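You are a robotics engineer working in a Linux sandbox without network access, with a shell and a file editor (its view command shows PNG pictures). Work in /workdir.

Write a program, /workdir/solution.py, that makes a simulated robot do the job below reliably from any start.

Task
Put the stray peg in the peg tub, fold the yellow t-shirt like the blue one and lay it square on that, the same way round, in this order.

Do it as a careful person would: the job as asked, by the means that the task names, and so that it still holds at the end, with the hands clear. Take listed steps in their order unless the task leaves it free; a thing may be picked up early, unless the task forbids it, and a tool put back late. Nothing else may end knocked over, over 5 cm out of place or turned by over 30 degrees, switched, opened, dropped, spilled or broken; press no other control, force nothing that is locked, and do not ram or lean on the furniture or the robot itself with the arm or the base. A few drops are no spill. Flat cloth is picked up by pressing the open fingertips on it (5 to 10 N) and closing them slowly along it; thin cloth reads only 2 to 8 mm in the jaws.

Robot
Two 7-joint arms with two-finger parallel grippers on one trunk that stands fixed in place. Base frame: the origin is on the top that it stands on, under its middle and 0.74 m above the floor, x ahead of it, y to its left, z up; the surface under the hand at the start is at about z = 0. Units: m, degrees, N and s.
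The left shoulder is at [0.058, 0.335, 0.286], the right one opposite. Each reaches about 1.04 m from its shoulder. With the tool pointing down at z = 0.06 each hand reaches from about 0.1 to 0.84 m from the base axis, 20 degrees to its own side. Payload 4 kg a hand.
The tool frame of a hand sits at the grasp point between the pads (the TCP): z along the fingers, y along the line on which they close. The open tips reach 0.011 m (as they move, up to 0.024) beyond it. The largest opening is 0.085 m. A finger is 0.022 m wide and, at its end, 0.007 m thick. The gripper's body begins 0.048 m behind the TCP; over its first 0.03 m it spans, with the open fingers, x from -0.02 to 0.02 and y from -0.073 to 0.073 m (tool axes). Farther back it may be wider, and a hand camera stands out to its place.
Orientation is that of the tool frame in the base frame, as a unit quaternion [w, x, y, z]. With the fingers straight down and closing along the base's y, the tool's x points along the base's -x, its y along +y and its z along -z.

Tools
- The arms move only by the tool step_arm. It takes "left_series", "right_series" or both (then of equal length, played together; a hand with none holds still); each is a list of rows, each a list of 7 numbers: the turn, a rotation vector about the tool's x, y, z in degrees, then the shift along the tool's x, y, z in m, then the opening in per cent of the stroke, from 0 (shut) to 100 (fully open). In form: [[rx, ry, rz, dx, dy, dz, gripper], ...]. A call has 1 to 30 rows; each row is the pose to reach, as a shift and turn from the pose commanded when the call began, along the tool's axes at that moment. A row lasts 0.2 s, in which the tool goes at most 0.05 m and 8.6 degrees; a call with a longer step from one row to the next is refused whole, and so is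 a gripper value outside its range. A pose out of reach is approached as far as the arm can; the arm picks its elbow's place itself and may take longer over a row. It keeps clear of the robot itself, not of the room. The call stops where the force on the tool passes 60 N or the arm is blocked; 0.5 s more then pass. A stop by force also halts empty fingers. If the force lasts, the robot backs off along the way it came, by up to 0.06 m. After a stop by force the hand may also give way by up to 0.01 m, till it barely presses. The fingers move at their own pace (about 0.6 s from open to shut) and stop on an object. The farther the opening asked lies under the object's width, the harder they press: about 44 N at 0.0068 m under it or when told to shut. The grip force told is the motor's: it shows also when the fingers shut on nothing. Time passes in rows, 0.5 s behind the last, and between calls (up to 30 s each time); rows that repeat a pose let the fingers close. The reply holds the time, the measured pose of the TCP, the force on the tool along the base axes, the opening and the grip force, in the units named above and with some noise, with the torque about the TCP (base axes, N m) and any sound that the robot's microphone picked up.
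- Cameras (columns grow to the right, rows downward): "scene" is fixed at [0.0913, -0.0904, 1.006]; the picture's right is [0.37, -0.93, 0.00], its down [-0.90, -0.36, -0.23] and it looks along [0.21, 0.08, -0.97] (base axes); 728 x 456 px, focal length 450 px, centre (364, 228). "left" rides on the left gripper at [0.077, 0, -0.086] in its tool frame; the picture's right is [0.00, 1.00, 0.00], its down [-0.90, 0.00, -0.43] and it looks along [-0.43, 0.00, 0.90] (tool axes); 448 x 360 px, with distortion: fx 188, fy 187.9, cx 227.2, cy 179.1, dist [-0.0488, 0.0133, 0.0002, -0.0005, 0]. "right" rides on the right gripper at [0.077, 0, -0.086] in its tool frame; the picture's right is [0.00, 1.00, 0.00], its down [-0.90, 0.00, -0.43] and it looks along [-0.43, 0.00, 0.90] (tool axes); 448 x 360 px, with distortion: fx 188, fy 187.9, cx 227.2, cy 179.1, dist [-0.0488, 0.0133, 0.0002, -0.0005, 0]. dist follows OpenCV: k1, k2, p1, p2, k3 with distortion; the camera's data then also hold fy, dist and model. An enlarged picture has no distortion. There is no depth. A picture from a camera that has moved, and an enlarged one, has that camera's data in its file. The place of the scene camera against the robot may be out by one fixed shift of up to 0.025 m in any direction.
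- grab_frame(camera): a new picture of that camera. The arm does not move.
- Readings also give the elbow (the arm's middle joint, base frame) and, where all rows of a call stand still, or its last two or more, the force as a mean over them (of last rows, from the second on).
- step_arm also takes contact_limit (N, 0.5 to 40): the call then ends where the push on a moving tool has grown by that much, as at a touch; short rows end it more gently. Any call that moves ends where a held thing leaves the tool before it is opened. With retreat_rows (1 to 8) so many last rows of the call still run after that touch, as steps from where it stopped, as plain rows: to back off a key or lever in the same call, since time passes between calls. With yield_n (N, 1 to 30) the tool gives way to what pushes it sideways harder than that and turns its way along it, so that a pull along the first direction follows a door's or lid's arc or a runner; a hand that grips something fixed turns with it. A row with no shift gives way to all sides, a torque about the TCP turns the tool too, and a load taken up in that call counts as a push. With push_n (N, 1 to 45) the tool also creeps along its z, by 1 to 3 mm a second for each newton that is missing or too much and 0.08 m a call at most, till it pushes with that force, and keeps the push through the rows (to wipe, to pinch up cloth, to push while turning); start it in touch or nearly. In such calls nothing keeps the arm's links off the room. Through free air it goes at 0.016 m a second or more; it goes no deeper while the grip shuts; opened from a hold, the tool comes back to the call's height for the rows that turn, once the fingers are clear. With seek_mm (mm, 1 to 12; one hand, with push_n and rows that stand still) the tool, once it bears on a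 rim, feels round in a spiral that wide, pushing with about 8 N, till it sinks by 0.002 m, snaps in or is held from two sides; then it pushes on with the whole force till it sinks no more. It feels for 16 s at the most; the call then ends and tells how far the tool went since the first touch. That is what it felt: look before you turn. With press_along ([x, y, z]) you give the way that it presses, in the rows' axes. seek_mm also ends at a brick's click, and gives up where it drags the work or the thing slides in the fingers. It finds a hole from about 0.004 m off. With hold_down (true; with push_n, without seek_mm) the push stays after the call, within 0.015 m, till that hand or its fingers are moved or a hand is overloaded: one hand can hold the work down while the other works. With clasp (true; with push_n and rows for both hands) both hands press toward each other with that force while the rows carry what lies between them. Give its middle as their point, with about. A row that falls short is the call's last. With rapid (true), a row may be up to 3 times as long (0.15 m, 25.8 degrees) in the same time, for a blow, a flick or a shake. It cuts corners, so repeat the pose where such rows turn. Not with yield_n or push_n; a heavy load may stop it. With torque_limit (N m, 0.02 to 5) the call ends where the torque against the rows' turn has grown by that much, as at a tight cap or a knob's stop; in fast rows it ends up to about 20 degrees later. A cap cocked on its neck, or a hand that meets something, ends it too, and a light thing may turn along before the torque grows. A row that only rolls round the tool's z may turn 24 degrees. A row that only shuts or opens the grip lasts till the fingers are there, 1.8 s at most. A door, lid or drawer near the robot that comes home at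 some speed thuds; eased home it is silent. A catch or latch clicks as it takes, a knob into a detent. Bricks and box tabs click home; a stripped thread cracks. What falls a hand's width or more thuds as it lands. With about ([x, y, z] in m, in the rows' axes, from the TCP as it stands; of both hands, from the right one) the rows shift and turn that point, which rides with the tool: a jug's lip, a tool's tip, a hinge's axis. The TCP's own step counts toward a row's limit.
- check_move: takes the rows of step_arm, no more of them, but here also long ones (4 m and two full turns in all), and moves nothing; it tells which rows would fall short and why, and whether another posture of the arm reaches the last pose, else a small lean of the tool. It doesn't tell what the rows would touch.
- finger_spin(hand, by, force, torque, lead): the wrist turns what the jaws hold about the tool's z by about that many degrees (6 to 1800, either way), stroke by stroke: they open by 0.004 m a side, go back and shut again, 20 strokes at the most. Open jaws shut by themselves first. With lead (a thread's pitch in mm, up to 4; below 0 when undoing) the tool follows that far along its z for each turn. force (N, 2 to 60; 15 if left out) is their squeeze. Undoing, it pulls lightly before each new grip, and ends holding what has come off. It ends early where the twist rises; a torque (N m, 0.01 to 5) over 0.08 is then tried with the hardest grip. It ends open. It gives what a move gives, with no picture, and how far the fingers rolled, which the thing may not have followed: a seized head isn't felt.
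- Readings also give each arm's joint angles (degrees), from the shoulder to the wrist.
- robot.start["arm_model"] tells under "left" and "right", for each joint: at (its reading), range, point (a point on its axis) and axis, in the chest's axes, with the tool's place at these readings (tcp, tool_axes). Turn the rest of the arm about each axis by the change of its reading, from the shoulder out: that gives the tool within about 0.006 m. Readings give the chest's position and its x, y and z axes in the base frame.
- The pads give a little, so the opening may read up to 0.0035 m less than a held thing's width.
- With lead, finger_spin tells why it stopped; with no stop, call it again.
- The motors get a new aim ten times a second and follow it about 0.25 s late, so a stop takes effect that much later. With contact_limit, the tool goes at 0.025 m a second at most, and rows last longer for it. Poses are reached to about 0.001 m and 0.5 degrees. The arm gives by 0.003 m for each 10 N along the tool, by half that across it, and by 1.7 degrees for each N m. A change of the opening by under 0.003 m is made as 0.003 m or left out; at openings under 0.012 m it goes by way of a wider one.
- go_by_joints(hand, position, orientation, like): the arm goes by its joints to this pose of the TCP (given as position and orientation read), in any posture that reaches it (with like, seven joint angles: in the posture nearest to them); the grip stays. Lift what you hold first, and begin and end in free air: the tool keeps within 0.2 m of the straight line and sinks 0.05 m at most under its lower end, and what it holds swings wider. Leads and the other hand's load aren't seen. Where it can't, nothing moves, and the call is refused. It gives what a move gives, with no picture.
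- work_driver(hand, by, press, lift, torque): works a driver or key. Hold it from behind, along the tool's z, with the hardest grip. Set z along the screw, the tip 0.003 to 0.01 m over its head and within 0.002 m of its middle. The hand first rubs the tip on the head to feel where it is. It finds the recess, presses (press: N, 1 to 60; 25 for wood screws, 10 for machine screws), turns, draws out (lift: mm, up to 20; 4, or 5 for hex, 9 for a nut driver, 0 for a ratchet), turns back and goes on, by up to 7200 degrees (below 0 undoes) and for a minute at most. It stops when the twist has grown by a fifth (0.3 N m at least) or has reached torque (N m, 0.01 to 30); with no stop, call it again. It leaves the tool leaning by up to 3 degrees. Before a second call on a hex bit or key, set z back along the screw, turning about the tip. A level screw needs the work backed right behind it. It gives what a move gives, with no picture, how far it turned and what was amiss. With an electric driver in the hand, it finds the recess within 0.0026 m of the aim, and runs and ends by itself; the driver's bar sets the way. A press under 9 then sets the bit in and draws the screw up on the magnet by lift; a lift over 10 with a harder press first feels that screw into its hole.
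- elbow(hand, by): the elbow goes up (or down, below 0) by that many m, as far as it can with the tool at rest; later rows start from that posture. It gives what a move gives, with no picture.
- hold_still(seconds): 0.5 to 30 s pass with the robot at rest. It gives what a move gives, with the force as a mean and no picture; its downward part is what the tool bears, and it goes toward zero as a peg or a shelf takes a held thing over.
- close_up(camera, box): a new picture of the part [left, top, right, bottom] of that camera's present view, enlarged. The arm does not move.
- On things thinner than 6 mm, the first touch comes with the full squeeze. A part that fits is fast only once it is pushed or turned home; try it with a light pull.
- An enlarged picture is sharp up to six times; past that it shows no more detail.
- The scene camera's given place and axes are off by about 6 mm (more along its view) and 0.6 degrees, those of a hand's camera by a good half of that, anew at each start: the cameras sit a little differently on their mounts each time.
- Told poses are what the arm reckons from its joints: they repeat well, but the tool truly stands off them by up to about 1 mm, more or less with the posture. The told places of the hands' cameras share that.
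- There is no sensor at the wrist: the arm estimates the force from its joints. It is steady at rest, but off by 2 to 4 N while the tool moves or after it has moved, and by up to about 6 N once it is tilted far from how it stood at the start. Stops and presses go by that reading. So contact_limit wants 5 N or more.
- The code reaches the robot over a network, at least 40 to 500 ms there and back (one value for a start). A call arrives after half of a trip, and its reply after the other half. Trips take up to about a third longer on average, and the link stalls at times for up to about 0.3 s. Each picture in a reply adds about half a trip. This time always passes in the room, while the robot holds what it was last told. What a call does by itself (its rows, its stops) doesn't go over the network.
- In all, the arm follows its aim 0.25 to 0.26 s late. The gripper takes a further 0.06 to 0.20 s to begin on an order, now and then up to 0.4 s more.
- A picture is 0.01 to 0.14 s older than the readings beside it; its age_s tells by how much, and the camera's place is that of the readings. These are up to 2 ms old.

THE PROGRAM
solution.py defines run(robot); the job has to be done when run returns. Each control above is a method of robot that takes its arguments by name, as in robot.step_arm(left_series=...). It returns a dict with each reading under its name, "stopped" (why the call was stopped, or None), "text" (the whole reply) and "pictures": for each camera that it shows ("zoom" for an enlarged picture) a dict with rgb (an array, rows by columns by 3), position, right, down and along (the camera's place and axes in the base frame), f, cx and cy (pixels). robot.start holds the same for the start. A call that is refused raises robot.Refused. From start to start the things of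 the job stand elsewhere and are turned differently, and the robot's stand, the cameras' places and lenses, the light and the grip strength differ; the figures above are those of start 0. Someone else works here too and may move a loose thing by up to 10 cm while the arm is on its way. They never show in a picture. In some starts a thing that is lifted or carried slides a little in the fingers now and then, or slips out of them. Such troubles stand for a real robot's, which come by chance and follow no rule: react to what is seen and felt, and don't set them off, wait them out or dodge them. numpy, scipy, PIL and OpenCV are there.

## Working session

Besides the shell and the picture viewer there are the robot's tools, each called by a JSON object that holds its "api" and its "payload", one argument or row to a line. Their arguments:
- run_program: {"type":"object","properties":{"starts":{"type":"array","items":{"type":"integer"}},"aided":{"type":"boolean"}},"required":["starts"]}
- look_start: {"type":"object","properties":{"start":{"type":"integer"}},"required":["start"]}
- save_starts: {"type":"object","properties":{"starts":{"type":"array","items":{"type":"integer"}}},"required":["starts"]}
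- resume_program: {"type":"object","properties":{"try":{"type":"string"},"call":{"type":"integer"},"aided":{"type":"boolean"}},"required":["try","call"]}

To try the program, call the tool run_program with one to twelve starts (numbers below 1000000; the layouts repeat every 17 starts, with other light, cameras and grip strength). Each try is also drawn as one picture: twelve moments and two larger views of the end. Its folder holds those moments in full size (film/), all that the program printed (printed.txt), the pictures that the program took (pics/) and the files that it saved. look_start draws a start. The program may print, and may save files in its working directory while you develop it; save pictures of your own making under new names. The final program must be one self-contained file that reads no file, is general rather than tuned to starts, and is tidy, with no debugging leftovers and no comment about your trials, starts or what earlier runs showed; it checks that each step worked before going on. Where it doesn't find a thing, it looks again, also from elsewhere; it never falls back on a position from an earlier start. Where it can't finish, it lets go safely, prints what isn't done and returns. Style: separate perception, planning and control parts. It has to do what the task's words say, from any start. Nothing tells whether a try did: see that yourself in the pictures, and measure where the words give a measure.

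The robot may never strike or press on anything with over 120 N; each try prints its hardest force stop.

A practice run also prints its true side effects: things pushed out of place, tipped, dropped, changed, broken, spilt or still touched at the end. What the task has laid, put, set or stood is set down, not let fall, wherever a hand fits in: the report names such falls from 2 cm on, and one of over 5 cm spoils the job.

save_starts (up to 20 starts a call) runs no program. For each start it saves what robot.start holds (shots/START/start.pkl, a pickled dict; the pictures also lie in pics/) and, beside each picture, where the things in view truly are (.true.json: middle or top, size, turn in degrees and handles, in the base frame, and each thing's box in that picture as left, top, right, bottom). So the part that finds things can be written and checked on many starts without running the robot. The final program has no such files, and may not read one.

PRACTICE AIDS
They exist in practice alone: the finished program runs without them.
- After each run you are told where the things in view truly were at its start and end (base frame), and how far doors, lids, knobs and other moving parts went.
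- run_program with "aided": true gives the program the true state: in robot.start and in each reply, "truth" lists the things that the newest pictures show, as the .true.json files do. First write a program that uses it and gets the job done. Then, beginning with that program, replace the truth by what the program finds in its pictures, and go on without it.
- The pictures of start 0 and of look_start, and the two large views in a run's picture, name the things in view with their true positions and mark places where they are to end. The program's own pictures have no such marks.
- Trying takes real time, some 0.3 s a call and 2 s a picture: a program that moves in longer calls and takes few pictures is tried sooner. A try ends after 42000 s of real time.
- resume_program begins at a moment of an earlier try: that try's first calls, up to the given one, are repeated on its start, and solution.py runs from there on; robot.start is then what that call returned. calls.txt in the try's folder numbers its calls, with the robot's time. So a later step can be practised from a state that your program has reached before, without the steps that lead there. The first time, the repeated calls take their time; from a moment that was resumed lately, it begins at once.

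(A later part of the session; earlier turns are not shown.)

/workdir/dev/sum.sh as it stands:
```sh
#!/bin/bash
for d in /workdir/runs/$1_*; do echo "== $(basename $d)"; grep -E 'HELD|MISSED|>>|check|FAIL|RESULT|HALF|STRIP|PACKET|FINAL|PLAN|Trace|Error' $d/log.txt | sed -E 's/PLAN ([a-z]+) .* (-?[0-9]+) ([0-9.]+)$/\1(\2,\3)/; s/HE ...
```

```bash
cd /workdir; cat src/41_cloth.py src/dbg.py dev/s6.py build.py; dev/sum.sh 044
```

```text
    # ---- handling cloth --------------------------------------------------------------

    def look_at_shirt(self, lowest=-0.015):
        """See how the shirt lies, from a place where both cameras see all of it; its edge lies no lower than given."""
        eyes = self.eyes
        for turn, spot in enumerate((None, None, None, (0.36, 0.3), (0.48, 0.0), None)):
            views = self.watch(self.shirt_zone if spot is None else around(spot, 0.22))
            wide = [eyes.plate([v], WHOLE_TABLE) for v in views]
            self.note_things(wide)
            masks = [shirt_mask(p) for p in wide]
            if (masks[0] & masks[1]).sum() * WHOLE_TABLE.cell ** 2 < 0.008:
                continue
            places = WHOLE_TABLE.cells[masks[0] | masks[1]]
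            cut = WHOLE_TABLE.cells[np.logical_or(*(m & ~morph(p.seen, cv2.MORPH_ERODE, 2) for p, m in zip(wide, masks)))]
            reaches = np.vstack([places, cut + 0.03 * unit(cut - places.mean(0))])
            self.shirt_zone = np.array([reaches.min(0), reaches.max(0)])
            if len(cut): log('  cut', self.shirt_zone.round(2).tolist())  # DBG
            if len(cut) and turn < 2:
                continue
            grid = Grid.over(places.min(0) - 0.03, places.max(0) + 0.03, 0.00125)
            plates = [eyes.plate([v] + eyes.close_ups(v, WHOLE_TABLE.points()[m]), grid) for v, m in zip(views, masks)]
            relief = relief_of(plates, [shirt_mask(p) for p in plates], lowest, max(0.105, lowest + 0.07))
            if relief.area > 0.085:
                self.floor = lowest_plane(relief)
            relief = levelled(relief, self.floor, (plates[0].eye + plates[1].eye) / 2)
            snapshot(self, plates, relief)  # DBG
            return Sighting(relief, self.layout.edge)
        raise Failure("the yellow shirt was not found")

    def holding(self):
        return [h for h in HANDS if self.arms.aim[h].gap == 0 and self.arms.gap(h) > 0.0007]

    def approach(self, pinches):
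        """Waypoints to just over the pinches; a hand without one stands aside."""
        return {h: [To(p=pinches[h].p - 0.06 * finger_axis(pinches[h].lean), side=pinches[h].side,
                       lean=pinches[h].lean, gap=pinches[h].gap)] if h in pinches else [to(ASIDE[h])]
                for h in HANDS}

    def descent(self, pinches):
        """Waypoints that set the open fingertips on the cloth and close them along the table."""
        ways = {}
        for hand, q in pinches.items():
            slant = abs(finger_axis(q.lean)[:2] @ heading(q.side + 90))
            p = q.p + vec(0, 0, slant * q.gap / 4)
            ways[hand] = [To(p=p - depth * finger_axis(q.lean), lean=q.lean, rows=2) for depth in (0.012, 0)]
            ways[hand] += [To(p=p + (q.end - p) * t, lean=q.lean, gap=q.gap * (1 - t)) for t in (0.25, 0.5, 0.75, 1, 1)]
        return ways

    def can_reach(self, pinches):
        ways = self.approach(pinches)
        for hand, q in pinches.items():
            ways[hand].append(to(q))
        return self.arms.reaches(ways)

    def pinch(self, pinches):
        """Pinch the cloth, farther in with a hand that gets too little of it; tell whether every hand has it."""
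        if not (self.arms.travel(self.approach(pinches)) and self.arms.move(self.descent(pinches))):
            return False
        again = {h: replace(q, p=q.p + at(0.013 * q.inward, 0)) for h, q in pinches.items() if self.arms.gap(h) < 0.0018}
        if again:
            log('MISSED', list(again))  # DBG
            lift = {h: [To(p=pinches[h].p - 0.03 * finger_axis(q.lean), lean=q.lean, rows=2),
                        To(p=q.p - 0.04 * finger_axis(q.lean), lean=q.lean, gap=q.gap, rows=4)] for h, q in again.items()}
            self.arms.move(joined([lift, self.descent(again)]))
        return set(self.holding()) == set(pinches)

    def release(self, sweep=(0, 0)):
        """Open the closed hands, stroke the cloth that stands up in them down by sweep, and rise."""
        ways = {}
        for hand, aim in self.arms.aim.items():
            if aim.gap == 0:
                thickness = min(self.arms.gap(hand), 0.009)
                swept = aim.p + at(sweep, thickness)
                ways[hand] = [To(p=aim.p + vec(0, 0, 0.002), lean=aim.lean, gap=0.021, rows=3),
                              To(p=(aim.p + swept) / 2, lean=aim.lean, gap=max(0.021, 4.5 * thickness)),
                              To(p=swept, lean=aim.lean), To(p=swept + vec(0, 0, 0.06), lean=aim.lean)]
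        if ways:
            self.arms.move(ways, fast=True)

    def abreast(self, middle, angle, span, z, sides, **how):
        """One waypoint for each hand of sides: span apart, across the direction angle."""
        ways = {}
        for hand, side in sides.items():
            xy = middle + heading(angle + 90) * OUTWARD[hand] * span / 2
            p = at(xy, max(z, self.layout.lowest(xy)))
            neutral = neutral_side(hand, p, vec(0, 0))
            ways[hand] = [To(p=p, side=np.clip(side + angle, neutral - 140, neutral + 140), **how)]
        return ways

    def hang_up(self, hold):
        """Lift the pinched shirt and turn it to hang across the table."""
        ends = np.array([q.end[:2] for q in hold.pinches.values()])
        span, goal = length(ends[0] - ends[-1]), self.hanging_place()
        stages = [self.abreast(ends.mean(0) + (goal - ends.mean(0)) * t ** 1.3, -hold.turn * (1 - t), span * 0.97,
                               TIP_ON_TABLE + (HANG_HEIGHT - TIP_ON_TABLE) * t ** 0.8,
                               {h: t * hold.sides[h] + (1 - t) * (q.side + hold.turn) for h, q in hold.pinches.items()},
                               step=0.05) for t in (0.1, 0.3, 0.55, 0.8, 1)]
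        self.arms.move(joined(stages))

    def hanging_place(self):
        between = (self.layout.tub.origin[1] + self.layout.pile.origin[1]) / 2
        return vec(min(0.42, self.layout.edge - 0.1), np.clip(between, 0.03, 0.14))

    def span(self):
        return float(length(self.arms.position("left") - self.arms.position("right")))

    def stretch(self, hold):
        """Draw the hands apart till the cloth between them is taut."""
        widest = HEM_TAUT if hold.kind in ("hem", "turn") else 0.52
        self.arms.move(self.abreast(self.hanging_place(), 0, widest, HANG_HEIGHT, hold.sides, step=0.015), contact_limit=6)

    def lay(self, place, span, apart, sides, sideways):
        """Lay the hanging shirt, which is span wide, with the hands so far apart that its lower end trails."""
        path = laying_path(self.layout, place, span, sideways)
        start, now = place.world((path[0][0], 0)), np.mean([self.arms.aim[h].p[:2] for h in sides], 0)
        stages = [self.abreast(now + (start - now) * t, place.angle * t, apart, path[0][1], sides)
                  for t in (np.linspace(0, 1, 4)[1:] if sideways else [1])]
        stages += [self.abreast(place.world((ahead, 0)), place.angle, apart, z, sides, rows=rows)
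                   for (ahead, z), rows in zip(path[1:], (3, 2, 2, 1, 1))]
        cloth = place.world(np.vstack([footprint(span, sideways), (hanging_length(span) - 0.03, 0)]))
        self.shirt_zone = np.array([cloth.min(0) - 0.02, cloth.max(0)])
        return self.arms.move(joined(stages))

    def put_down(self, sides, hold=None):
        """Lay the shirt down from whichever hands hold it, and let go."""
        kind, face_up = (hold.kind, hold.face_up) if hold else ("corners", None)
        taut = self.span()
        for _ in range(3):
            hands = self.holding()
            if not hands:
                break
            span = apart = taut - 0.012 if len(hands) == 2 else 0.0
            spans = (0.4, 0.6) if kind == "sleeves" else (HEM_WIDTH - 0.08, HEM_WIDTH + 0.06)
            if not spans[0] < span < spans[1]:
                kind, face_up = "corners", None
            if kind in ("hem", "turn"):
                span = HEM_WIDTH
            if len(hands) == 1:
                self.arms.move({OTHER[hands[0]]: [To(gap=0.03, rows=2), to(ASIDE[OTHER[hands[0]]])]}, fast=True)
            place = laying_place(self.layout, span, hands, kind == "turn", self.wish)
            log('lay', kind, hands, round(span, 3), place.origin.round(3), round(place.angle))  # DBG
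            if self.lay(place, span, apart, {h: sides[h] for h in hands}, kind == "turn") or self.arms.aim[hands[0]].p[2] < 0.085:
                self.laid = Laid(place, kind, 1 + self.laid.times * (kind == self.laid.kind), span,
                                 {h: hold.sleeves[h] if hold else 0.0 for h in hands}, face_up)
                return self.release(-0.025 * heading(place.angle))
        self.laid = Laid()
        self.let_go_of_all()

    def let_go_of_all(self):
        for hand in HANDS:
            self.let_go(hand)

    def shake_out(self, hold):
        """Pinch, lift, stretch and lay the shirt."""
        if not self.pinch(hold.pinches):
            self.missed += [q.p[:2] for h, q in hold.pinches.items() if h not in self.holding()]
            return self.release()
        self.missed = []
        self.hang_up(hold)
        if len(self.holding()) == 2:
            self.stretch(hold)
        held_snapshot(self)  # DBG
        self.put_down(hold.sides, hold)

    def first_in_reach(self, options):
        """The first hold or move that is in reach and keeps off places where a pinch has just failed."""
        for option in itertools.islice(options, 16):
            if all(length(q.p[:2] - xy) > 0.015 for q in option.pinches.values() for xy in self.missed):
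                if self.can_reach(option.pinches):
                    log('PLAN', getattr(option, 'kind', 'move'), {h: (q.p[:2].round(3).tolist(), round(q.side), q.lean.round().tolist()) for h, q in option.pinches.items()}, np.round(list(getattr(option, 'sleeves', {}).values()), 1), round(getattr(option, 'turn', 0)), round(option.cost, 2)); dump('hold%02d' % _N[0], option)  # DBG
                    return option
        return None

    # ---- the shirt -------------------------------------------------------------------

    def spread(self):
        """Work the shirt till it lies flat, face down, its collar away from the robot."""
        before = self.holds
        while self.holds < MOST_HOLDS:
            seen = self.look_at_shirt()
            ready = self.laid.kind == "hem" and not seen.face_up and abs(seen.fit.angle) < 42
            if seen.lies_flat() and ready and (self.holds - before > 8 or not seen.cuffed):
                return seen
            self.holds += 1
            hold = self.first_in_reach(spreading_holds(self.layout, seen, self.laid))
            if hold is None:
                self.missed, self.laid = [], Laid()
            else:
                self.shake_out(hold)
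        raise Failure("the yellow shirt could not be spread flat")

    def make(self, moves):
        """Make the first of the moves that is in reach; tell whether the cloth was held throughout."""
        move = self.first_in_reach(moves)
        self.laid = Laid(kind="fold")
        if move is None:
            return False
        if not self.pinch(move.pinches):
            self.release()
            return False
        done = self.arms.move({h: [to(poses[h], step=0.03) for poses in move.path] for h in move.pinches})
        done = done and set(self.holding()) == set(move.pinches)
        if done or all(self.arms.aim[h].p[2] < 0.16 for h in self.holding()):
            self.release(move.sweep if done else (0, 0))
        else:
            self.bring_back()
        return done

    def bring_back(self):
        """Take a shirt that is left hanging from the hands back to the free part of the table."""
        sides = {h: self.arms.aim[h].side for h in self.holding()}
        self.arms.travel({h: [To(p=aim.p + vec(0.06, 0, 0.1), wish=aim.lean)] for h, aim in self.arms.aim.items()})
        self.put_down(sides)

    def turn_in_sides(self, seen, half):
        """Fold in the sleeves and the sides, the second so as to make up for the first; returns the strip or None."""
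        if not self.make(side_folds(self.layout, seen, seen.fit, 1, half)):
            return None
        frame, seen = seen.fit, self.look_at_shirt()
        strip = Strip.of(seen.relief, frame).by_open_side(1)
        wider = np.median(strip.sides(-0.22, -0.06)[:, 0]) - half
        log('HALF wider %.0f' % (wider * 1000), 'shift', (frame.local(strip.world((-0.2, 0)))[1] * 1000).round(), round(strip.angle - frame.angle, 1), strip.sides(-0.38, -0.3).mean(0).round(3))  # DBG
        if abs(wider) > 0.035 or not self.make(side_folds(self.layout, seen, strip, -1, half - 0.6 * wider)):
            return None
        return Strip.of(self.look_at_shirt(0.0).relief, strip).squared(-0.3, -0.05).with_overhang(self.layout.edge)

    def look_at_pile(self):
        """Measure the pile's top shirt closely."""
        for shift in ((0, 0), (-0.06, 0), (0.06, 0)):
            views = self.watch(around(self.layout.pile.origin + shift, 0.15))
            self.note_things([self.eyes.plate([v], WHOLE_TABLE) for v in views])
            middle = self.layout.pile.origin
            grid = Grid.over(middle - 0.22, middle + 0.22, 0.00125)
            rim = np.array([at(middle + 0.14 * heading(a), 0.04) for a in range(0, 360, 30)])
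            pile = measure_pile([self.eyes.plate([v] + self.eyes.close_ups(v, rim, 1), grid) for v in views], self.floor)
            log('PILE', pile)  # DBG
            if pile is not None:
                self.layout.pile = pile
                return pile
        raise Failure("the blue shirt was not found")

    def fold_and_stack(self, allowed):
        """One go at the shirt; tell whether it ends on the pile. It is given up where a step goes wrong
        or leaves a fault that is larger than allowed."""
        seen = self.spread()
        pile = self.look_at_pile()
        strip = self.turn_in_sides(seen, (pile.size[1] - GROWTH) / 2)
        if strip: log('STRIP', strip.extent.round(3), *['%d/%d' % tuple(strip.edges(x - 0.04, x) * 1000) for x in np.arange(0, -0.4, -0.05)], show(strip_faults(strip, pile)))  # DBG
        if strip is None or max(strip_faults(strip, pile).values()) > allowed:
            return False
        if not self.make(cross_folds(self.layout, strip, pile.size[0] - GROWTH - 0.002)):
            return False
        self.shirt_zone = around(strip.world((-0.11, 0)), 0.15)
        packet = Strip.of(self.look_at_shirt(0.004).relief, strip, strip.hidden).squared(-0.21, -0.05)
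        log('PACKET', round(packet.angle - strip.angle, 1), packet.extent.round(3), *['%d/%d' % tuple(packet.edges(x - 0.04, x) * 1000) for x in np.arange(0, -0.25, -0.05)], show(packet_faults(packet, pile, GROWTH)))  # DBG
        if max(packet_faults(packet, pile, GROWTH).values()) > allowed:
            return False
        return self.make(carries(self.layout, packet, self.look_at_pile()))

    def faults_on_pile(self):
        """How far the shirt is from lying neatly on the pile, which may have been moved meanwhile."""
< truncated lines 263-286 >
...ot)
    left_to_do = ["put the peg in the tub", "fold the yellow t-shirt and lay it on the blue one"]
    try:
        job.survey()
        job.stow_peg()
        left_to_do.pop(0)
        job.stack_shirt()
        left_to_do.pop(0)
    except (Failure, robot.Refused) as trouble:
        print(f"Not done: {'; '.join(left_to_do)} ({trouble}).")
    else:
        print("Done: the peg is in the tub and the yellow t-shirt lies folded on the blue one.")
    job.retire()
import time as _time, pickle as _pickle
_T0 = _time.time(); _log = open('log.txt', 'w')
def log(*a): print(*a, file=_log, flush=True)
def note(s, hs):
    st = s.state
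    extra = [l for l in st['text'].split('\n') if 'as much as was asked' not in l and not l.startswith(('time', 'left_', 'right_', 'chest', 'left joints', 'right joints', 'stops so', 'hardest press'))]
    log(f"  [{st['time']:.1f} {_time.time()-_T0:.0f}s]", *[f"| {h[0]} {np.round(s.position(h),3)} s{s.aim[h].side:.0f} l{np.round(s.aim[h].lean)} d{np.round((s.position(h)-s.aim[h].p)*1000)} g{s.gap(h)*1000:.1f} F{st[h+'_contact_force']} e{st[h+'_elbow'][1]:.2f}" for h in hs], *(['\n    >>', extra, [st[h+'_joint angles'] for h in hs]] if extra else []))
import dataclasses as _dc
def _plain(o):
    if _dc.is_dataclass(o): return {'__c': type(o).__name__, **{f.name: _plain(getattr(o, f.name)) for f in _dc.fields(o)}}
    if isinstance(o, dict): return {k: _plain(v) for k, v in o.items()}
    if isinstance(o, (list, tuple)): return [_plain(v) for v in o]
    if isinstance(o, np.ndarray) and o.ndim == 3 and o.shape[2] == 3 and o.size > 9000: return np.clip(o + .5, 0, 255).astype('u1')
    return o
def dump(name, obj): _pickle.dump(_plain(obj), open(name + '.pkl', 'wb'))
_N = [0]; _TRUTH = {}
class Spy:
    def __init__(s, r): s._r = r
    def __getattr__(s, k):
        f = getattr(s._r, k)
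        if k not in ('grab_frame', 'close_up'): return f
        def g(**kw):
            r = f(**kw)
            for t in r.get('truth', []):
                if 'centre' in t: _TRUTH[t['name']] = t
            return r
        return g
def snapshot(job, plates, relief):
    _N[0] += 1; t = _TRUTH.get('yellow t-shirt', {})
    dump('look%02d' % _N[0], dict(plates=plates, relief=relief, layout=job.layout, truth=dict(_TRUTH), laid=job.laid, floor=job.floor, mounting=job.eyes.mounting, gains=job.eyes.gains, time=job.arms.state['time']))
    log('LOOK', _N[0], 'area %.3f' % relief.area, 'open', t.get('lies_open'), 'floor', job.floor.round(4))
def held_snapshot(job):
    job.eyes.robot.grab_frame(camera='scene'); t = _TRUTH.get('yellow t-shirt')
    log('HELD span %.3f' % job.span(), [round(job.arms.gap(h) * 1000, 1) for h in HANDS], t and {h: np.round(length(np.array(t['own_corners'] + [t['neck']]) - job.arms.position(h)) * 100).astype(int).tolist() for h in HANDS})
def show(f): return ' '.join('%s=%.1f' % (k[:3], v) for k, v in f.items())
def _unplain(o):
    if isinstance(o, dict) and '__c' in o: return globals()[o['__c']](**{k: _unplain(v) for k, v in o.items() if k != '__c'})
    if isinstance(o, dict): return {k: _unplain(v) for k, v in o.items()}
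    if isinstance(o, list): return [_unplain(v) for v in o]
    return o
def restore(robot):
    import glob
    f = min(glob.glob('/workdir/dev/states/*.pkl'), key=lambda f: abs(float(f.split('/')[-1][:-4]) - robot.start['time']))
    s = _unplain(_pickle.load(open(f, 'rb'))); log('RESUME', s['name'], robot.start['time'])
    robot.start['pictures'] = {h: dict(rgb=np.zeros((4, 4, 3)), right=[1, 0, 0], down=[0, 1, 0], along=[0, 0, 1], position=[0, 0, 0], f=1, cx=1, cy=1) for h in HANDS}
    job = Job(Spy(robot)); job.layout, job.floor, job.laid, job.shirt_zone = s['layout'], s['floor'], s['laid'], s['zone']
    job.eyes.mounting, job.eyes.gains = s['mounting'], s['gains']
    return job, s
_P = [0]
def shots(job, name, cams=HANDS):
    for c in cams:
        _P[0] += 1; cv2.imwrite('shot%02d_%s_%s.png' % (_P[0], name, c), np.asarray(job.eyes.robot.grab_frame(camera=c)['pictures'][c]['rgb'])[..., ::-1])
MOST_HOLDS=14; STRICTNESS=(1.0,1.0)
_run=run
def run(robot):
    try: _run(Spy(robot))
    except Exception:
        import traceback; log(traceback.format_exc())
    log('TRUTH',_TRUTH.get('yellow t-shirt'),_TRUTH.get('folded blue t-shirt'))
    log('done')
def print(*a,**k):
    import builtins
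    builtins.print(*a,**k) if k else log('RESULT',*a)
"""build.py [final] [extra.py]: join src/NN_*.py into solution.py"""
import sys,glob,re
final='final' in sys.argv
parts=[open(f).read() for f in sorted(glob.glob('/workdir/src/[0-9]*.py'))]
if final:
    s=''.join(parts); s=''.join(l for l in s.splitlines(True) if '# DBG' not in l)
else:
    s=''.join(parts)+'\n\n'+open('/workdir/src/dbg.py').read()+''.join(open(f).read() for f in sys.argv[1:] if f.endswith('.py'))
compile(s,'solution.py','exec'); open('/workdir/solution.py','w').write(s); print(len(s.splitlines()),'lines')
== 044_start82
corners(-41,0.26) 0.208 corners(-17,0.42) 0.410 corners(28,0.16) 0.508 corners(38,0.62) 0.512 hem(8,0.0) 0.333   check: right hand would fall short: row 9, 10 (row 9: joint 7 at its end (1 is at the shoulder); short by 0.003 m and 26.0 degrees; another posture of the arm reaches t move(0,0.44) HALF wider 8 shift -3.0 0.1 [ 0.09  -0.153] move(0,0.07)     >> ['left hand out of reach, approached as far as the arm can: row 1 (row 1: the arm would meet the other arm; short by 0.045 m and 0.0 degrees)'] [[106.7, 24.4, 56.8 STRIP [-0.438  0.005] 87/-89 88/-89 89/-89 90/-89 89/-89 90/-89 87/-88 83/-86 wid=0.1 sid=0.1 hem=0.1 move(0,1.61) PACKET 0.2 [-0.214  0.002] 89/-92 87/-88 91/-90 92/-94 92/-92 len=0.2 wid=0.0 sid=0.3 squ=0.1 move(0,1.2) FINAL [-0.106  0.121] 93/-87 96/-89 99/-92 101/-91 103/-83 len=0.0 wid=0.3 sid=0.3 squ=0.2 edg=0.4 tur=0.1 col=0.1 smo=0.6 blue 0.0 RESULT Done: the peg is in the tub and the yellow t-shirt lies folded on the blue one. 
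== 044_start83
corners(-58,0.09) MISSED ['left'] 0.322 corners(5,0.3) 0.429 hem(-4,0.0) 0.333 sleeves(-8,0.0) 0.463 hem(-10,0.0) 0.331 move(0,0.07) HALF wider 4 shift -2.0 -0.2 [ 0.089 -0.153] move(0,0.29) STRIP [-0.434  0.006] 82/-92 89/-92 91/-91 91/-89 91/-90 89/-90 88/-88 86/-86 wid=0.2 sid=0.1 hem=0.1 move(0,1.38) PACKET -2.2 [-0.216 -0.006] 86/-92 89/-94 92/-92 92/-91 90/-88 len=0.1 wid=0.2 sid=0.2 squ=0.1 move(0,0.63) FINAL [-0.104  0.119] 97/-93 92/-94 93/-99 91/-100 75/-95 len=0.2 wid=0.0 sid=0.2 squ=0.1 edg=0.4 tur=0.3 col=0.4 smo=0.5 blue 0.0 RESULT Done: the peg is in the tub and the yellow t-shirt lies folded on the blue one. 
== 044_start84
corners(-71,0.46) 0.416 corners(18,0.35) 0.480 corners(48,0.23) 0.521 corners(44,0.72) 0.484 hem(3,0.0) MISSED ['left', 'right'] 0.329 sleeves(-13,0.08) 0.509 hem(7,0.0) 0.334   check: right hand would fall short: row 9, 10 (row 9: the arm would meet the robot's body; short by 0.004 m and 33.0 degrees; another posture of the arm reaches the las move(0,0.5) HALF wider -13 shift -3.0 -1.1 [ 0.08  -0.152] move(0,0.07) STRIP [-0.438  0.006] 80/-88 85/-86 89/-88 91/-88 90/-90 89/-90 88/-88 87/-86 wid=0.5 sid=0.2 hem=0.1 move(0,2.39) PACKET -2.5 [-0.208  0.002] 86/-91 89/-93 92/-92 92/-89 88/-89 len=0.2 wid=0.2 sid=0.2 squ=0.2 move(0,2.65)     >> ['right hand out of reach, approached as far as the arm can: row 6 (row 6: joint 4 at its end (1 is at the shoulder); short by 0.012 m and 0.0 degrees)'] [[-14.5,  FINAL [-0.103  0.127] 90/-86 88/-91 89/-99 92/-101 77/-63 len=0.0 wid=0.2 sid=0.5 squ=0.2 edg=0.6 tur=0.2 col=0.3 smo=0.6 blue 0.0 RESULT Done: the peg is in the tub and the yellow t-shirt lies folded on the blue one. 
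== 044_start85
corners(-44,0.21)     >> ['stopped in row 9 (left hand): the held thing left the tool; the commanded pose is now the measured one'] [[-6.2, 7.3, -3.2, 70.6, 0.1, 102.2, -31.0], [38.0, 18.0 0.420 corners(74,0.51) MISSED ['left'] 0.408 corners(27,0.07) 0.499 hem(13,0.09) 0.333 move(0,0.6) HALF wider 9 shift -3.0 1.7 [ 0.091 -0.153] move(0,0.11) STRIP [-0.437  0.006] 88/-92 91/-93 93/-93 93/-90 92/-91 90/-90 87/-89 84/-84 wid=0.2 sid=0.1 hem=0.2 move(0,2.16) PACKET -0.4 [-0.218  0.001] 88/-90 90/-89 88/-92 94/-92 93/-93 len=0.2 wid=0.3 sid=0.3 squ=0.1 move(0,2.66) FINAL [-0.116  0.118] 95/-93 101/-95 105/-98 106/-103 98/-100 len=0.3 wid=0.5 sid=0.3 squ=0.2 edg=0.5 tur=0.0 col=0.2 smo=0.5 blue 0.0 RESULT Done: the peg is in the tub and the yellow t-shirt lies folded on the blue one. 
== 044_start86
corners(-40,0.23) 0.335 corners(-1,0.34) 0.518 corners(36,0.6) 0.518 hem(5,0.07) 0.331 move(0,0.54) HALF wider 10 shift -0.0 -0.0 [ 0.091 -0.153] move(0,0.42) STRIP [-0.441  0.004] 89/-88 89/-86 87/-86 87/-85 86/-88 86/-88 85/-85 84/-84 wid=0.6 sid=0.2 hem=0.0 move(0,2.73) PACKET 2.9 [-0.215 -0.009] 88/-89 91/-87 89/-89 88/-90 51/-88 len=0.1 wid=0.4 sid=0.2 squ=0.2 move(0,1.12) FINAL [-0.1    0.117] 91/-79 92/-91 97/-97 103/-101 99/-73 len=0.4 wid=0.1 sid=0.5 squ=0.5 edg=0.5 tur=0.0 col=0.0 smo=0.6 blue 0.0 RESULT Done: the peg is in the tub and the yellow t-shirt lies folded on the blue one. 
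== 044_start87
corners(-56,0.27) 0.413 corners(-7,2.27) MISSED ['left'] corners(33,0.11) 0.476 corners(9,0.47) 0.520 corners(43,0.03) 0.477 hem(-31,0.15) 0.334   check: right hand would fall short: row 9, 10 (row 9: the arm would meet the robot's body; short by 0.004 m and 38.0 degrees; another posture of the arm reaches the las move(0,0.09) HALF wider -0 shift 2.0 -0.0 [ 0.081 -0.153] move(0,0.07) STRIP [-0.435 -0.004] 98/-98 97/-99 95/-96 93/-93 94/-91 91/-92 85/-88 83/-85 wid=0.0 sid=0.3 hem=0.2 move(0,1.9) PACKET -2.4 [-0.22 -0.01] 102/-101 101/-101 94/-98 94/-93 94/-95 len=0.2 wid=0.1 sid=0.6 squ=0.3 move(0,0.64) FINAL [-0.108  0.122] 98/-94 98/-92 107/-100 107/-104 85/-95 len=0.1 wid=0.4 sid=0.4 squ=0.3 edg=0.5 tur=0.0 col=0.1 smo=0.6 blue 0.0 RESULT Done: the peg is in the tub and the yellow t-shirt lies folded on the blue one. 
== 044_start88
corners(-56,0.39) 0.344 corners(53,0.41) 0.309 corners(50,0.24) 0.512 hem(-7,0.0) 0.335 move(0,0.34) HALF wider -4 shift -2.0 -1.0 [ 0.083 -0.153] move(0,0.07) STRIP [-0.434  0.008] 94/-95 95/-95 92/-93 89/-88 87/-88 86/-87 84/-85 82/-86 wid=0.3 sid=0.4 hem=0.2 move(0,2.34) MISSED ['right'] PACKET -1.8 [-0.212 -0.002] 91/-100 94/-99 96/-94 94/-91 85/-84 len=0.1 wid=0.0 sid=0.4 squ=0.2 move(0,1.52) FINAL [-0.107  0.118] 90/-91 93/-96 100/-102 98/-107 87/-91 len=0.1 wid=0.2 sid=0.5 squ=0.2 edg=0.4 tur=0.2 col=0.2 smo=0.7 blue 0.0 RESULT Done: the peg is in the tub and the yellow t-shirt lies folded on the blue one. 
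== 044_start89
corners(6,0.12) 0.251 corners(-17,0.49) 0.484 hem(4,0.0) 0.333 sleeves(-20,0.02) 0.503 hem(-5,0.0) 0.324 sleeves(-23,0.08) 0.503 hem(-8,0.0) 0.331 sleeves(-19,0.03) 0.504 hem(-2,0.0) 0.330 hem(-18,2.77) MISSED ['left'] sleeves(-21,0.07) 0.489 hem(-1,0.0) 0.333 sleeves(-18,0.02) 0.508 hem(-10,0.0) 0.334 RESULT Not done: fold the yellow t-shirt and lay it on the blue one (the yellow shirt could not be spread flat). 
== 044_start92
corners(-72,0.51) MISSED ['left'] 0.375 corners(65,0.69) 0.499 corners(36,1.13) 0.472 hem(3,0.07) 0.332 move(0,0.85) MISSED ['right'] HALF wider -17 shift 8.0 -0.6 [ 0.059 -0.152] move(0,0.19)     >> ['left hand out of reach, approached as far as the arm can: row 1 (row 1: the arm would meet the other arm; short by 0.047 m and 0.0 degrees)'] [[102.0, 24.1, 46.5 STRIP [-0.439  0.001] 84/-87 86/-86 86/-87 87/-86 86/-85 84/-85 80/-86 72/-85 wid=0.6 sid=0.1 hem=0.2 move(0,2.57) PACKET 10.2 [-0.212  0.014] 75/-83 91/-99 103/-87 102/-79 -6/-65 len=0.4 wid=0.5 sid=1.1 squ=0.6 move(0,2.77) FINAL [-0.127  0.127] 90/-68 110/-81 107/-88 99/-90 87/-55 len=0.9 wid=0.1 sid=0.5 squ=0.9 edg=1.0 tur=0.2 col=0.8 smo=0.7 blue 0.0 corners(-67,0.96) 0.245     >> ['left hand out of reach, approached as far as the arm can: row 1 (row 1: the arm would meet the other arm; short by 0.016 m and 0.0 degrees)'] [[67.0, 20.0, -0.7, corners(37,0.17) MISSED ['right'] 0.187 corners(34,1.24) MISSED ['left'] 0.477 corners(-8,0.95) 0.521 corners(22,0.04) 0.335 hem(-45,0.24) MISSED ['right'] corners(103,0.94) 0.504 corners(35,0.47) 0.519 hem(-3,0.12) 0.324 sleeves(-28,0.17) 0.461 RESULT Not done: fold the yellow t-shirt and lay it on the blue one (the yellow shirt could not be spread flat). 
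== 044_start94
corners(-39,0.16) 0.350 corners(59,0.1) 0.303 corners(40,0.19) 0.464 hem(3,0.14) MISSED ['left', 'right'] 0.329 sleeves(-35,0.17) 0.499 hem(-1,0.37) MISSED ['left'] 0.332 sleeves(-38,0.2) 0.509 hem(-17,0.0) MISSED ['right'] 0.334 move(0,0.25) HALF wider 10 shift -3.0 -0.4 [ 0.09  -0.153] move(0,0.07) STRIP [-0.439  0.002] 88/-93 90/-92 93/-92 93/-91 91/-92 89/-91 85/-87 82/-83 wid=0.2 sid=0.1 hem=0.2 move(0,1.77) PACKET 0.0 [-0.216  0.001] 89/-92 89/-89 88/-89 92/-91 90/-92 len=0.0 wid=0.4 sid=0.3 squ=0.1 move(0,1.52) FINAL [-0.127  0.115] 94/-91 98/-96 103/-104 112/-106 114/-106 len=0.6 wid=0.7 sid=0.7 squ=0.4 edg=0.7 tur=0.1 col=0.2 smo=0.5 blue 0.0 RESULT Done: the peg is in the tub and the yellow t-shirt lies folded on the blue one. 
== 044_start96
corners(-51,0.35) MISSED ['left'] 0.254 corners(-87,0.5) 0.281 corners(51,0.08) 0.511 corners(-65,1.52) MISSED ['left'] 0.511 corners(-31,0.09) MISSED ['right'] 0.336 corners(-3,0.0) 0.329 hem(-13,0.0) MISSED ['right'] 0.280 corners(-79,0.63) MISSED ['right'] corners(-82,0.6) 0.407 corners(26,0.4) 0.297 corners(-57,0.39)     >> ['stopped in row 4 (right hand): the held thing left the tool; the commanded pose is now the measured one'] [[2.9, 7.1, 11.6, 70.8, -1.4, 102.0, 102.9], [51.7, 17. 0.461 corners(92,0.65) 0.492 corners(-9,0.11) 0.520 corners(-10,0.0) 0.417 RESULT Not done: fold the yellow t-shirt and lay it on the blue one (the yellow shirt could not be spread flat). 
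== 044_start97
corners(-55,0.07)     >> ['stopped in row 10 (left hand): the held thing left the tool; the commanded pose is now the measured one'] [[21.6, 8.4, 11.6, 69.5, -1.7, 102.4, -35.3], [30.2, 10 0.438 corners(-75,0.57) 0.453 hem(-14,0.09) 0.304 turn(22,1.83) MISSED ['right'] turn(25,2.73) MISSED ['right'] sleeves(25,0.1) 0.456 turn(-5,0.0) MISSED ['left'] 0.334 hem(-93,0.87)     >> ['stopped in row 15 (left hand): the held thing left the tool; the commanded pose is now the measured one'] [[61.7, 1.4, 35.9, 90.2, -0.8, 88.5, 42.8], [9.1, 23.7, 0.276 corners(72,0.33) 0.449 hem(-16,0.0) 0.331 move(0,0.19) HALF wider 3 shift -2.0 -0.6 [ 0.085 -0.153] move(0,0.35) STRIP [-0.436  0.003] 97/-88 95/-94 95/-96 95/-96 93/-96 93/-92 91/-89 87/-87 wid=0.0 sid=0.1 hem=0.2 move(0,2.05) PACKET -1.8 [-0.212  0.005] 91/-81 102/-99 95/-99 92/-102 91/-52 len=0.0 wid=0.1 sid=0.5 squ=0.5 move(0,1.14)     >> ['right hand out of reach, approached as far as the arm can: row 6 (row 6: joint 4 at its end (1 is at the shoulder); short by 0.024 m and 0.0 degrees)'] [[9.1, 52 FINAL [-0.103  0.113] 86/-100 95/-99 104/-102 111/-102 81/-103 len=0.6 wid=0.5 sid=0.5 squ=0.3 edg=0.6 tur=0.4 col=0.1 smo=0.5 blue 0.0 RESULT Done: the peg is in the tub and the yellow t-shirt lies folded on the blue one. 
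```

```bash
cd /workdir; sed -n 225,298p src/41_cloth.py; cd dev; cat env.py ed.py t41.py t42.py
```

```text
            return None
        return Strip.of(self.look_at_shirt(0.0).relief, strip).squared(-0.3, -0.05).with_overhang(self.layout.edge)

    def look_at_pile(self):
        """Measure the pile's top shirt closely."""
        for shift in ((0, 0), (-0.06, 0), (0.06, 0)):
            views = self.watch(around(self.layout.pile.origin + shift, 0.15))
            self.note_things([self.eyes.plate([v], WHOLE_TABLE) for v in views])
            middle = self.layout.pile.origin
            grid = Grid.over(middle - 0.22, middle + 0.22, 0.00125)
            rim = np.array([at(middle + 0.14 * heading(a), 0.04) for a in range(0, 360, 30)])
            pile = measure_pile([self.eyes.plate([v] + self.eyes.close_ups(v, rim, 1), grid) for v in views], self.floor)
            log('PILE', pile)  # DBG
            if pile is not None:
                self.layout.pile = pile
                return pile
        raise Failure("the blue shirt was not found")

    def fold_and_stack(self, allowed):
        """One go at the shirt; tell whether it ends on the pile. It is given up where a step goes wrong
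        or leaves a fault that is larger than allowed."""
        seen = self.spread()
        pile = self.look_at_pile()
        strip = self.turn_in_sides(seen, (pile.size[1] - GROWTH) / 2)
        if strip: log('STRIP', strip.extent.round(3), *['%d/%d' % tuple(strip.edges(x - 0.04, x) * 1000) for x in np.arange(0, -0.4, -0.05)], show(strip_faults(strip, pile)))  # DBG
        if strip is None or max(strip_faults(strip, pile).values()) > allowed:
            return False
        if not self.make(cross_folds(self.layout, strip, pile.size[0] - GROWTH - 0.002)):
            return False
        self.shirt_zone = around(strip.world((-0.11, 0)), 0.15)
        packet = Strip.of(self.look_at_shirt(0.004).relief, strip, strip.hidden).squared(-0.21, -0.05)
        log('PACKET', round(packet.angle - strip.angle, 1), packet.extent.round(3), *['%d/%d' % tuple(packet.edges(x - 0.04, x) * 1000) for x in np.arange(0, -0.25, -0.05)], show(packet_faults(packet, pile, GROWTH)))  # DBG
        if max(packet_faults(packet, pile, GROWTH).values()) > allowed:
            return False
        return self.make(carries(self.layout, packet, self.look_at_pile()))

    def faults_on_pile(self):
        """How far the shirt is from lying neatly on the pile, which may have been moved meanwhile."""
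        pile = self.layout.pile
        self.shirt_zone = around(pile.origin, 0.15)
        relief = self.look_at_shirt(pile.top + 0.002).relief
        plates = [self.eyes.plate([self.eyes.whole(h)], WHOLE_TABLE) for h in HANDS]
        final = Strip.of(relief, pile); log('FINAL', final.extent.round(3), *['%d/%d' % tuple(final.edges(x - 0.04, x) * 1000) for x in np.arange(0.12, -0.12, -0.05)], show(stack_faults(relief, pile)), 'blue %.1f' % (stray_blue(plates, pile) / 0.0005)); dump('pile', pile)  # DBG
        return {**stack_faults(relief, pile), "pile moved": stray_blue(plates, pile) / 0.0005}

    def stack_shirt(self):
        """Fold and stack the shirt till it is seen to lie neatly; the first goes are judged most strictly."""
        for allowed, wish in zip(STRICTNESS, itertools.cycle(WISHES)):
            self.wish = wish
            if self.fold_and_stack(allowed + 0.15) and max(self.faults_on_pile().values()) < allowed:
                return
        raise Failure("the yellow shirt does not lie neatly on the pile")

    def retire(self):
        """Set down whatever is still held, and take the hands up and clear."""
        self.let_go_of_all()
        self.rise()
        self.arms.travel({h: [to(q)] for h, q in viewpoints(around((0.4, 0.1), 0.22)).items()})


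def run(robot):
    job = Job(robot)
    left_to_do = ["put the peg in the tub", "fold the yellow t-shirt and lay it on the blue one"]
    try:
        job.survey()
        job.stow_peg()
        left_to_do.pop(0)
        job.stack_shirt()
        left_to_do.pop(0)
    except (Failure, robot.Refused) as trouble:
        print(f"Not done: {'; '.join(left_to_do)} ({trouble}).")
    else:
        print("Done: the peg is in the tub and the yellow t-shirt lies folded on the blue one.")
    job.retire()
import glob,sys,os,pickle,json
sys.path.insert(0,'/workdir/dev')
from viz import sheet
exec(compile(''.join(open(_f).read() for _f in sorted(glob.glob('/workdir/src/[0-9]*.py'))),'/workdir/solution.py','exec'))
np.set_printoptions(precision=3,suppress=True,linewidth=200)
VERB=[True]
def log(*a):
    if VERB[0]: print(*a)
def dump(*a): pass
def bgr(i): return np.ascontiguousarray(i[:,:,::-1])
def draw(R,hm=0.05,size=None,scale=1.0,span=0.56):
    """colour and height side by side, centred, fixed span; returns images and a point mapper"""
    c=(R.points.min(0)+R.points.max(0))/2; g=Grid.over(c-span/2,c+span/2,span/(size or 374))
    idx=R.grid.index(g.cells)[...,::-1].astype('f4')
    m=cv2.remap(R.mask.astype('u1'),idx,None,cv2.INTER_NEAREST)>0
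    a=cv2.remap(R.rgb.astype('f4'),idx,None,cv2.INTER_LINEAR); a=np.where(m[...,None],a,a*0.45)
    h=cv2.remap(R.height.astype('f4'),idx,None,cv2.INTER_LINEAR)
    b=cv2.applyColorMap(np.clip((h+0.003)/hm*255,0,255).astype('u1'),cv2.COLORMAP_TURBO)*m[...,None]
    px=lambda p:tuple(int(round(x)) for x in g.index(np.array(p)[:2])[::-1])
    return bgr(np.clip(a,0,255).astype('u1')),b.astype('u1'),px
def unplain(o):
    if isinstance(o,dict) and o.get('__c')=='Hold': o.setdefault('sleeves',{}); o.setdefault('sides',{})
    if isinstance(o,dict) and '__c' in o: return globals()[o['__c']](**{k:unplain(v) for k,v in o.items() if k!='__c'})
    if isinstance(o,dict): return {k:unplain(v) for k,v in o.items()}
    if isinstance(o,list): return [unplain(v) for v in o]
    return o
def load(p): return unplain(pickle.load(open(p,'rb')))
def show(f): return ' '.join('%s=%.1f' % (k[:3], v) for k, v in f.items())
import os; os.chdir('/workdir/src')
def sub(p,a,b):
    s=open(p).read(); assert a in s,(p,a); open(p,'w').write(s.replace(a,b))
def between(p,a,b,new):
    s=open(p).read(); i=s.index(a); j=s.index(b,i+1) if b else len(s); open(p,'w').write(s[:i]+new+s[j:])
def add(p,t): open(p,'a').write(t)
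"""t41.py RUN:start.look ... : colour and height of chosen looks"""
from see import *
A=[];B=[];L=[]
size=int(os.environ.get('S',400))
for a_ in sys.argv[1:]:
    run,_,st=a_.partition(':')
    for s in st.split(','):
        s,k=s.split('.'); a,b,d=panel(f'/workdir/runs/{run}_start{s}/look{int(k):02d}.pkl',size,hm=float(os.environ.get('HM',.03)),span=float(os.environ.get('SP',.56)))
        A.append(a);B.append(b);L.append(f'{s}.{k}')
n=1700//size; ims=[];labs=[]
for i in range(0,len(A),n):
    pad=[A[0]*0]*(n-len(A[i:i+n])); ims+=A[i:i+n]+pad; labs+=L[i:i+n]+['']*len(pad)
    if not os.environ.get('NOH'): ims+=B[i:i+n]+pad; labs+=['']*n
sheet(ims,n,'/workdir/pics/a.png',labels=labs)
from env import *
VERB[0]=False
for D in sorted(sum((glob.glob(f'/workdir/runs/{r}_*') for r in sys.argv[1:]),[])):
    fs=sorted(glob.glob(D+'/look*.pkl')); o=[]; prev=None
    for f in fs:
        L=load(f)['layout']
        if prev is not None:
            for n in('pile','tub'):
                a,b=getattr(prev,n),getattr(L,n)
                if length(a.origin-b.origin)>.011 or abs(wrap(2*(a.angle-b.angle)))>8: o.append('MOVED %s@%s %.0fmm %.0f°'%(n,f[-6:-4],1000*length(a.origin-b.origin),wrap(2*(b.angle-a.angle))/2))
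        prev=L; hf=f.replace('look','hold')
        if os.path.exists(hf):
            H=load(hf)
            for h,q in H.pinches.items():
                b=balls(h,q)[:9]; r=np.hypot(excess(L.from_things(b[:,:2])),excess(b[:,2]-.042))-RADII[:9]
                if r.min()<.012: o.append('%s%s:%d/%d'%(f[-6:-4],h[0],r[:2].min()*1000,r[2:].min()*1000))
    print(D[-11:],*o)
```

```bash
cd /workdir; grep -E 'flat\?|LOOK|lay ' runs/044_start89/log.txt | cut -c1-160
```

```text
LOOK 1 area 0.030 open 0.23 floor [0. 0. 0.]
  flat? mis 22.1 ang 20 [0.7 0.3 0.  0. ] down CUFF [0.0235 0.0381 0.0814]
lay corners ['left', 'right'] 0.239 [0.23 0.12] 5
LOOK 2 area 0.061 open 0.44 floor [0. 0. 0.]
  flat? mis 20.0 ang 168 [0.8 0.5 0.  0. ] down CUFF [0.0155 0.0389 0.0619]
lay corners ['left', 'right'] 0.472 [0.22 0.13] 5
LOOK 3 area 0.096 open 0.68 floor [-0.0068  0.0098 -0.0044]
  flat? mis 14.7 ang -94 [1.  0.7 0.  0.2] up CUFF [0.0082 0.0683 0.096 ]
lay hem ['left', 'right'] 0.305 [0.2  0.08] 20
LOOK 4 area 0.142 open 0.98 floor [ 0.009   0.0181 -0.0169]
  flat? mis 4.5 ang 22 [1.  1.  0.9 1. ] down CUFF [0.034  0.0842 0.1038]
lay sleeves ['left', 'right'] 0.491 [0.22 0.13] 5
LOOK 5 area 0.103 open 0.72 floor [-0.0097  0.0117 -0.0058]
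  flat? mis 12.0 ang -85 [1.  1.  0.1 0.2] down  [0.0269 0.0797 0.101 ]
lay hem ['left', 'right'] 0.305 [0.2  0.08] 20
LOOK 6 area 0.141 open 0.98 floor [ 0.0119  0.017  -0.0169]
  flat? mis 3.7 ang 22 [1.  1.  0.9 1. ] down CUFF [0.0306 0.0835 0.1017]
lay sleeves ['left', 'right'] 0.491 [0.22 0.13] 5
LOOK 7 area 0.103 open 0.72 floor [-0.0072  0.0138 -0.0057]
  flat? mis 12.2 ang 100 [1.  1.  0.  0.2] down  [0.017  0.0675 0.0879]
lay hem ['left', 'right'] 0.305 [0.2  0.08] 20
LOOK 8 area 0.138 open 0.95 floor [ 0.0107  0.0177 -0.0166]
  flat? mis 3.7 ang 19 [1.  1.  0.9 1. ] down CUFF [0.0336 0.0839 0.1039]
lay sleeves ['left', 'right'] 0.492 [0.22 0.13] 5
LOOK 9 area 0.102 open 0.7 floor [-0.0089  0.0137 -0.0055]
  flat? mis 11.7 ang -178 [1.  1.  0.2 0. ] down CUFF [0.0153 0.0649 0.089 ]
lay hem ['left', 'right'] 0.305 [0.2  0.08] 20
LOOK 10 area 0.141 open 0.99 floor [ 0.0114  0.0172 -0.0174]
  flat? mis 4.0 ang 19 [1. 1. 1. 1.] down  [0.032  0.083  0.1025]
LOOK 11 area 0.142 open 0.99 floor [ 0.0081  0.0102 -0.0133]
  flat? mis 4.7 ang 22 [1.  0.9 0.8 1. ] down CUFF [0.0479 0.0811 0.0997]
lay sleeves ['left', 'right'] 0.477 [0.22 0.13] 5
LOOK 12 area 0.104 open 0.73 floor [-0.0026  0.0097 -0.0081]
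  flat? mis 11.5 ang -89 [1.  1.  0.  0.2] down CUFF [0.0262 0.0802 0.0999]
lay hem ['left', 'right'] 0.305 [0.2  0.08] 20
LOOK 13 area 0.137 open 0.95 floor [ 0.0118  0.0151 -0.0171]
  flat? mis 3.7 ang 18 [1.  1.  0.8 1. ] down CUFF [0.0269 0.0831 0.1036]
lay sleeves ['left', 'right'] 0.496 [0.22 0.12] 5
LOOK 14 area 0.104 open 0.73 floor [-0.0076  0.0106 -0.0065]
  flat? mis 11.1 ang 101 [1.  1.  0.  0.2] down  [0.0268 0.0745 0.0905]
lay hem ['left', 'right'] 0.305 [0.2  0.08] 20
RESULT Not done: fold the yellow t-shirt and lay it on the blue one (the yellow shirt could not be spread flat).
```

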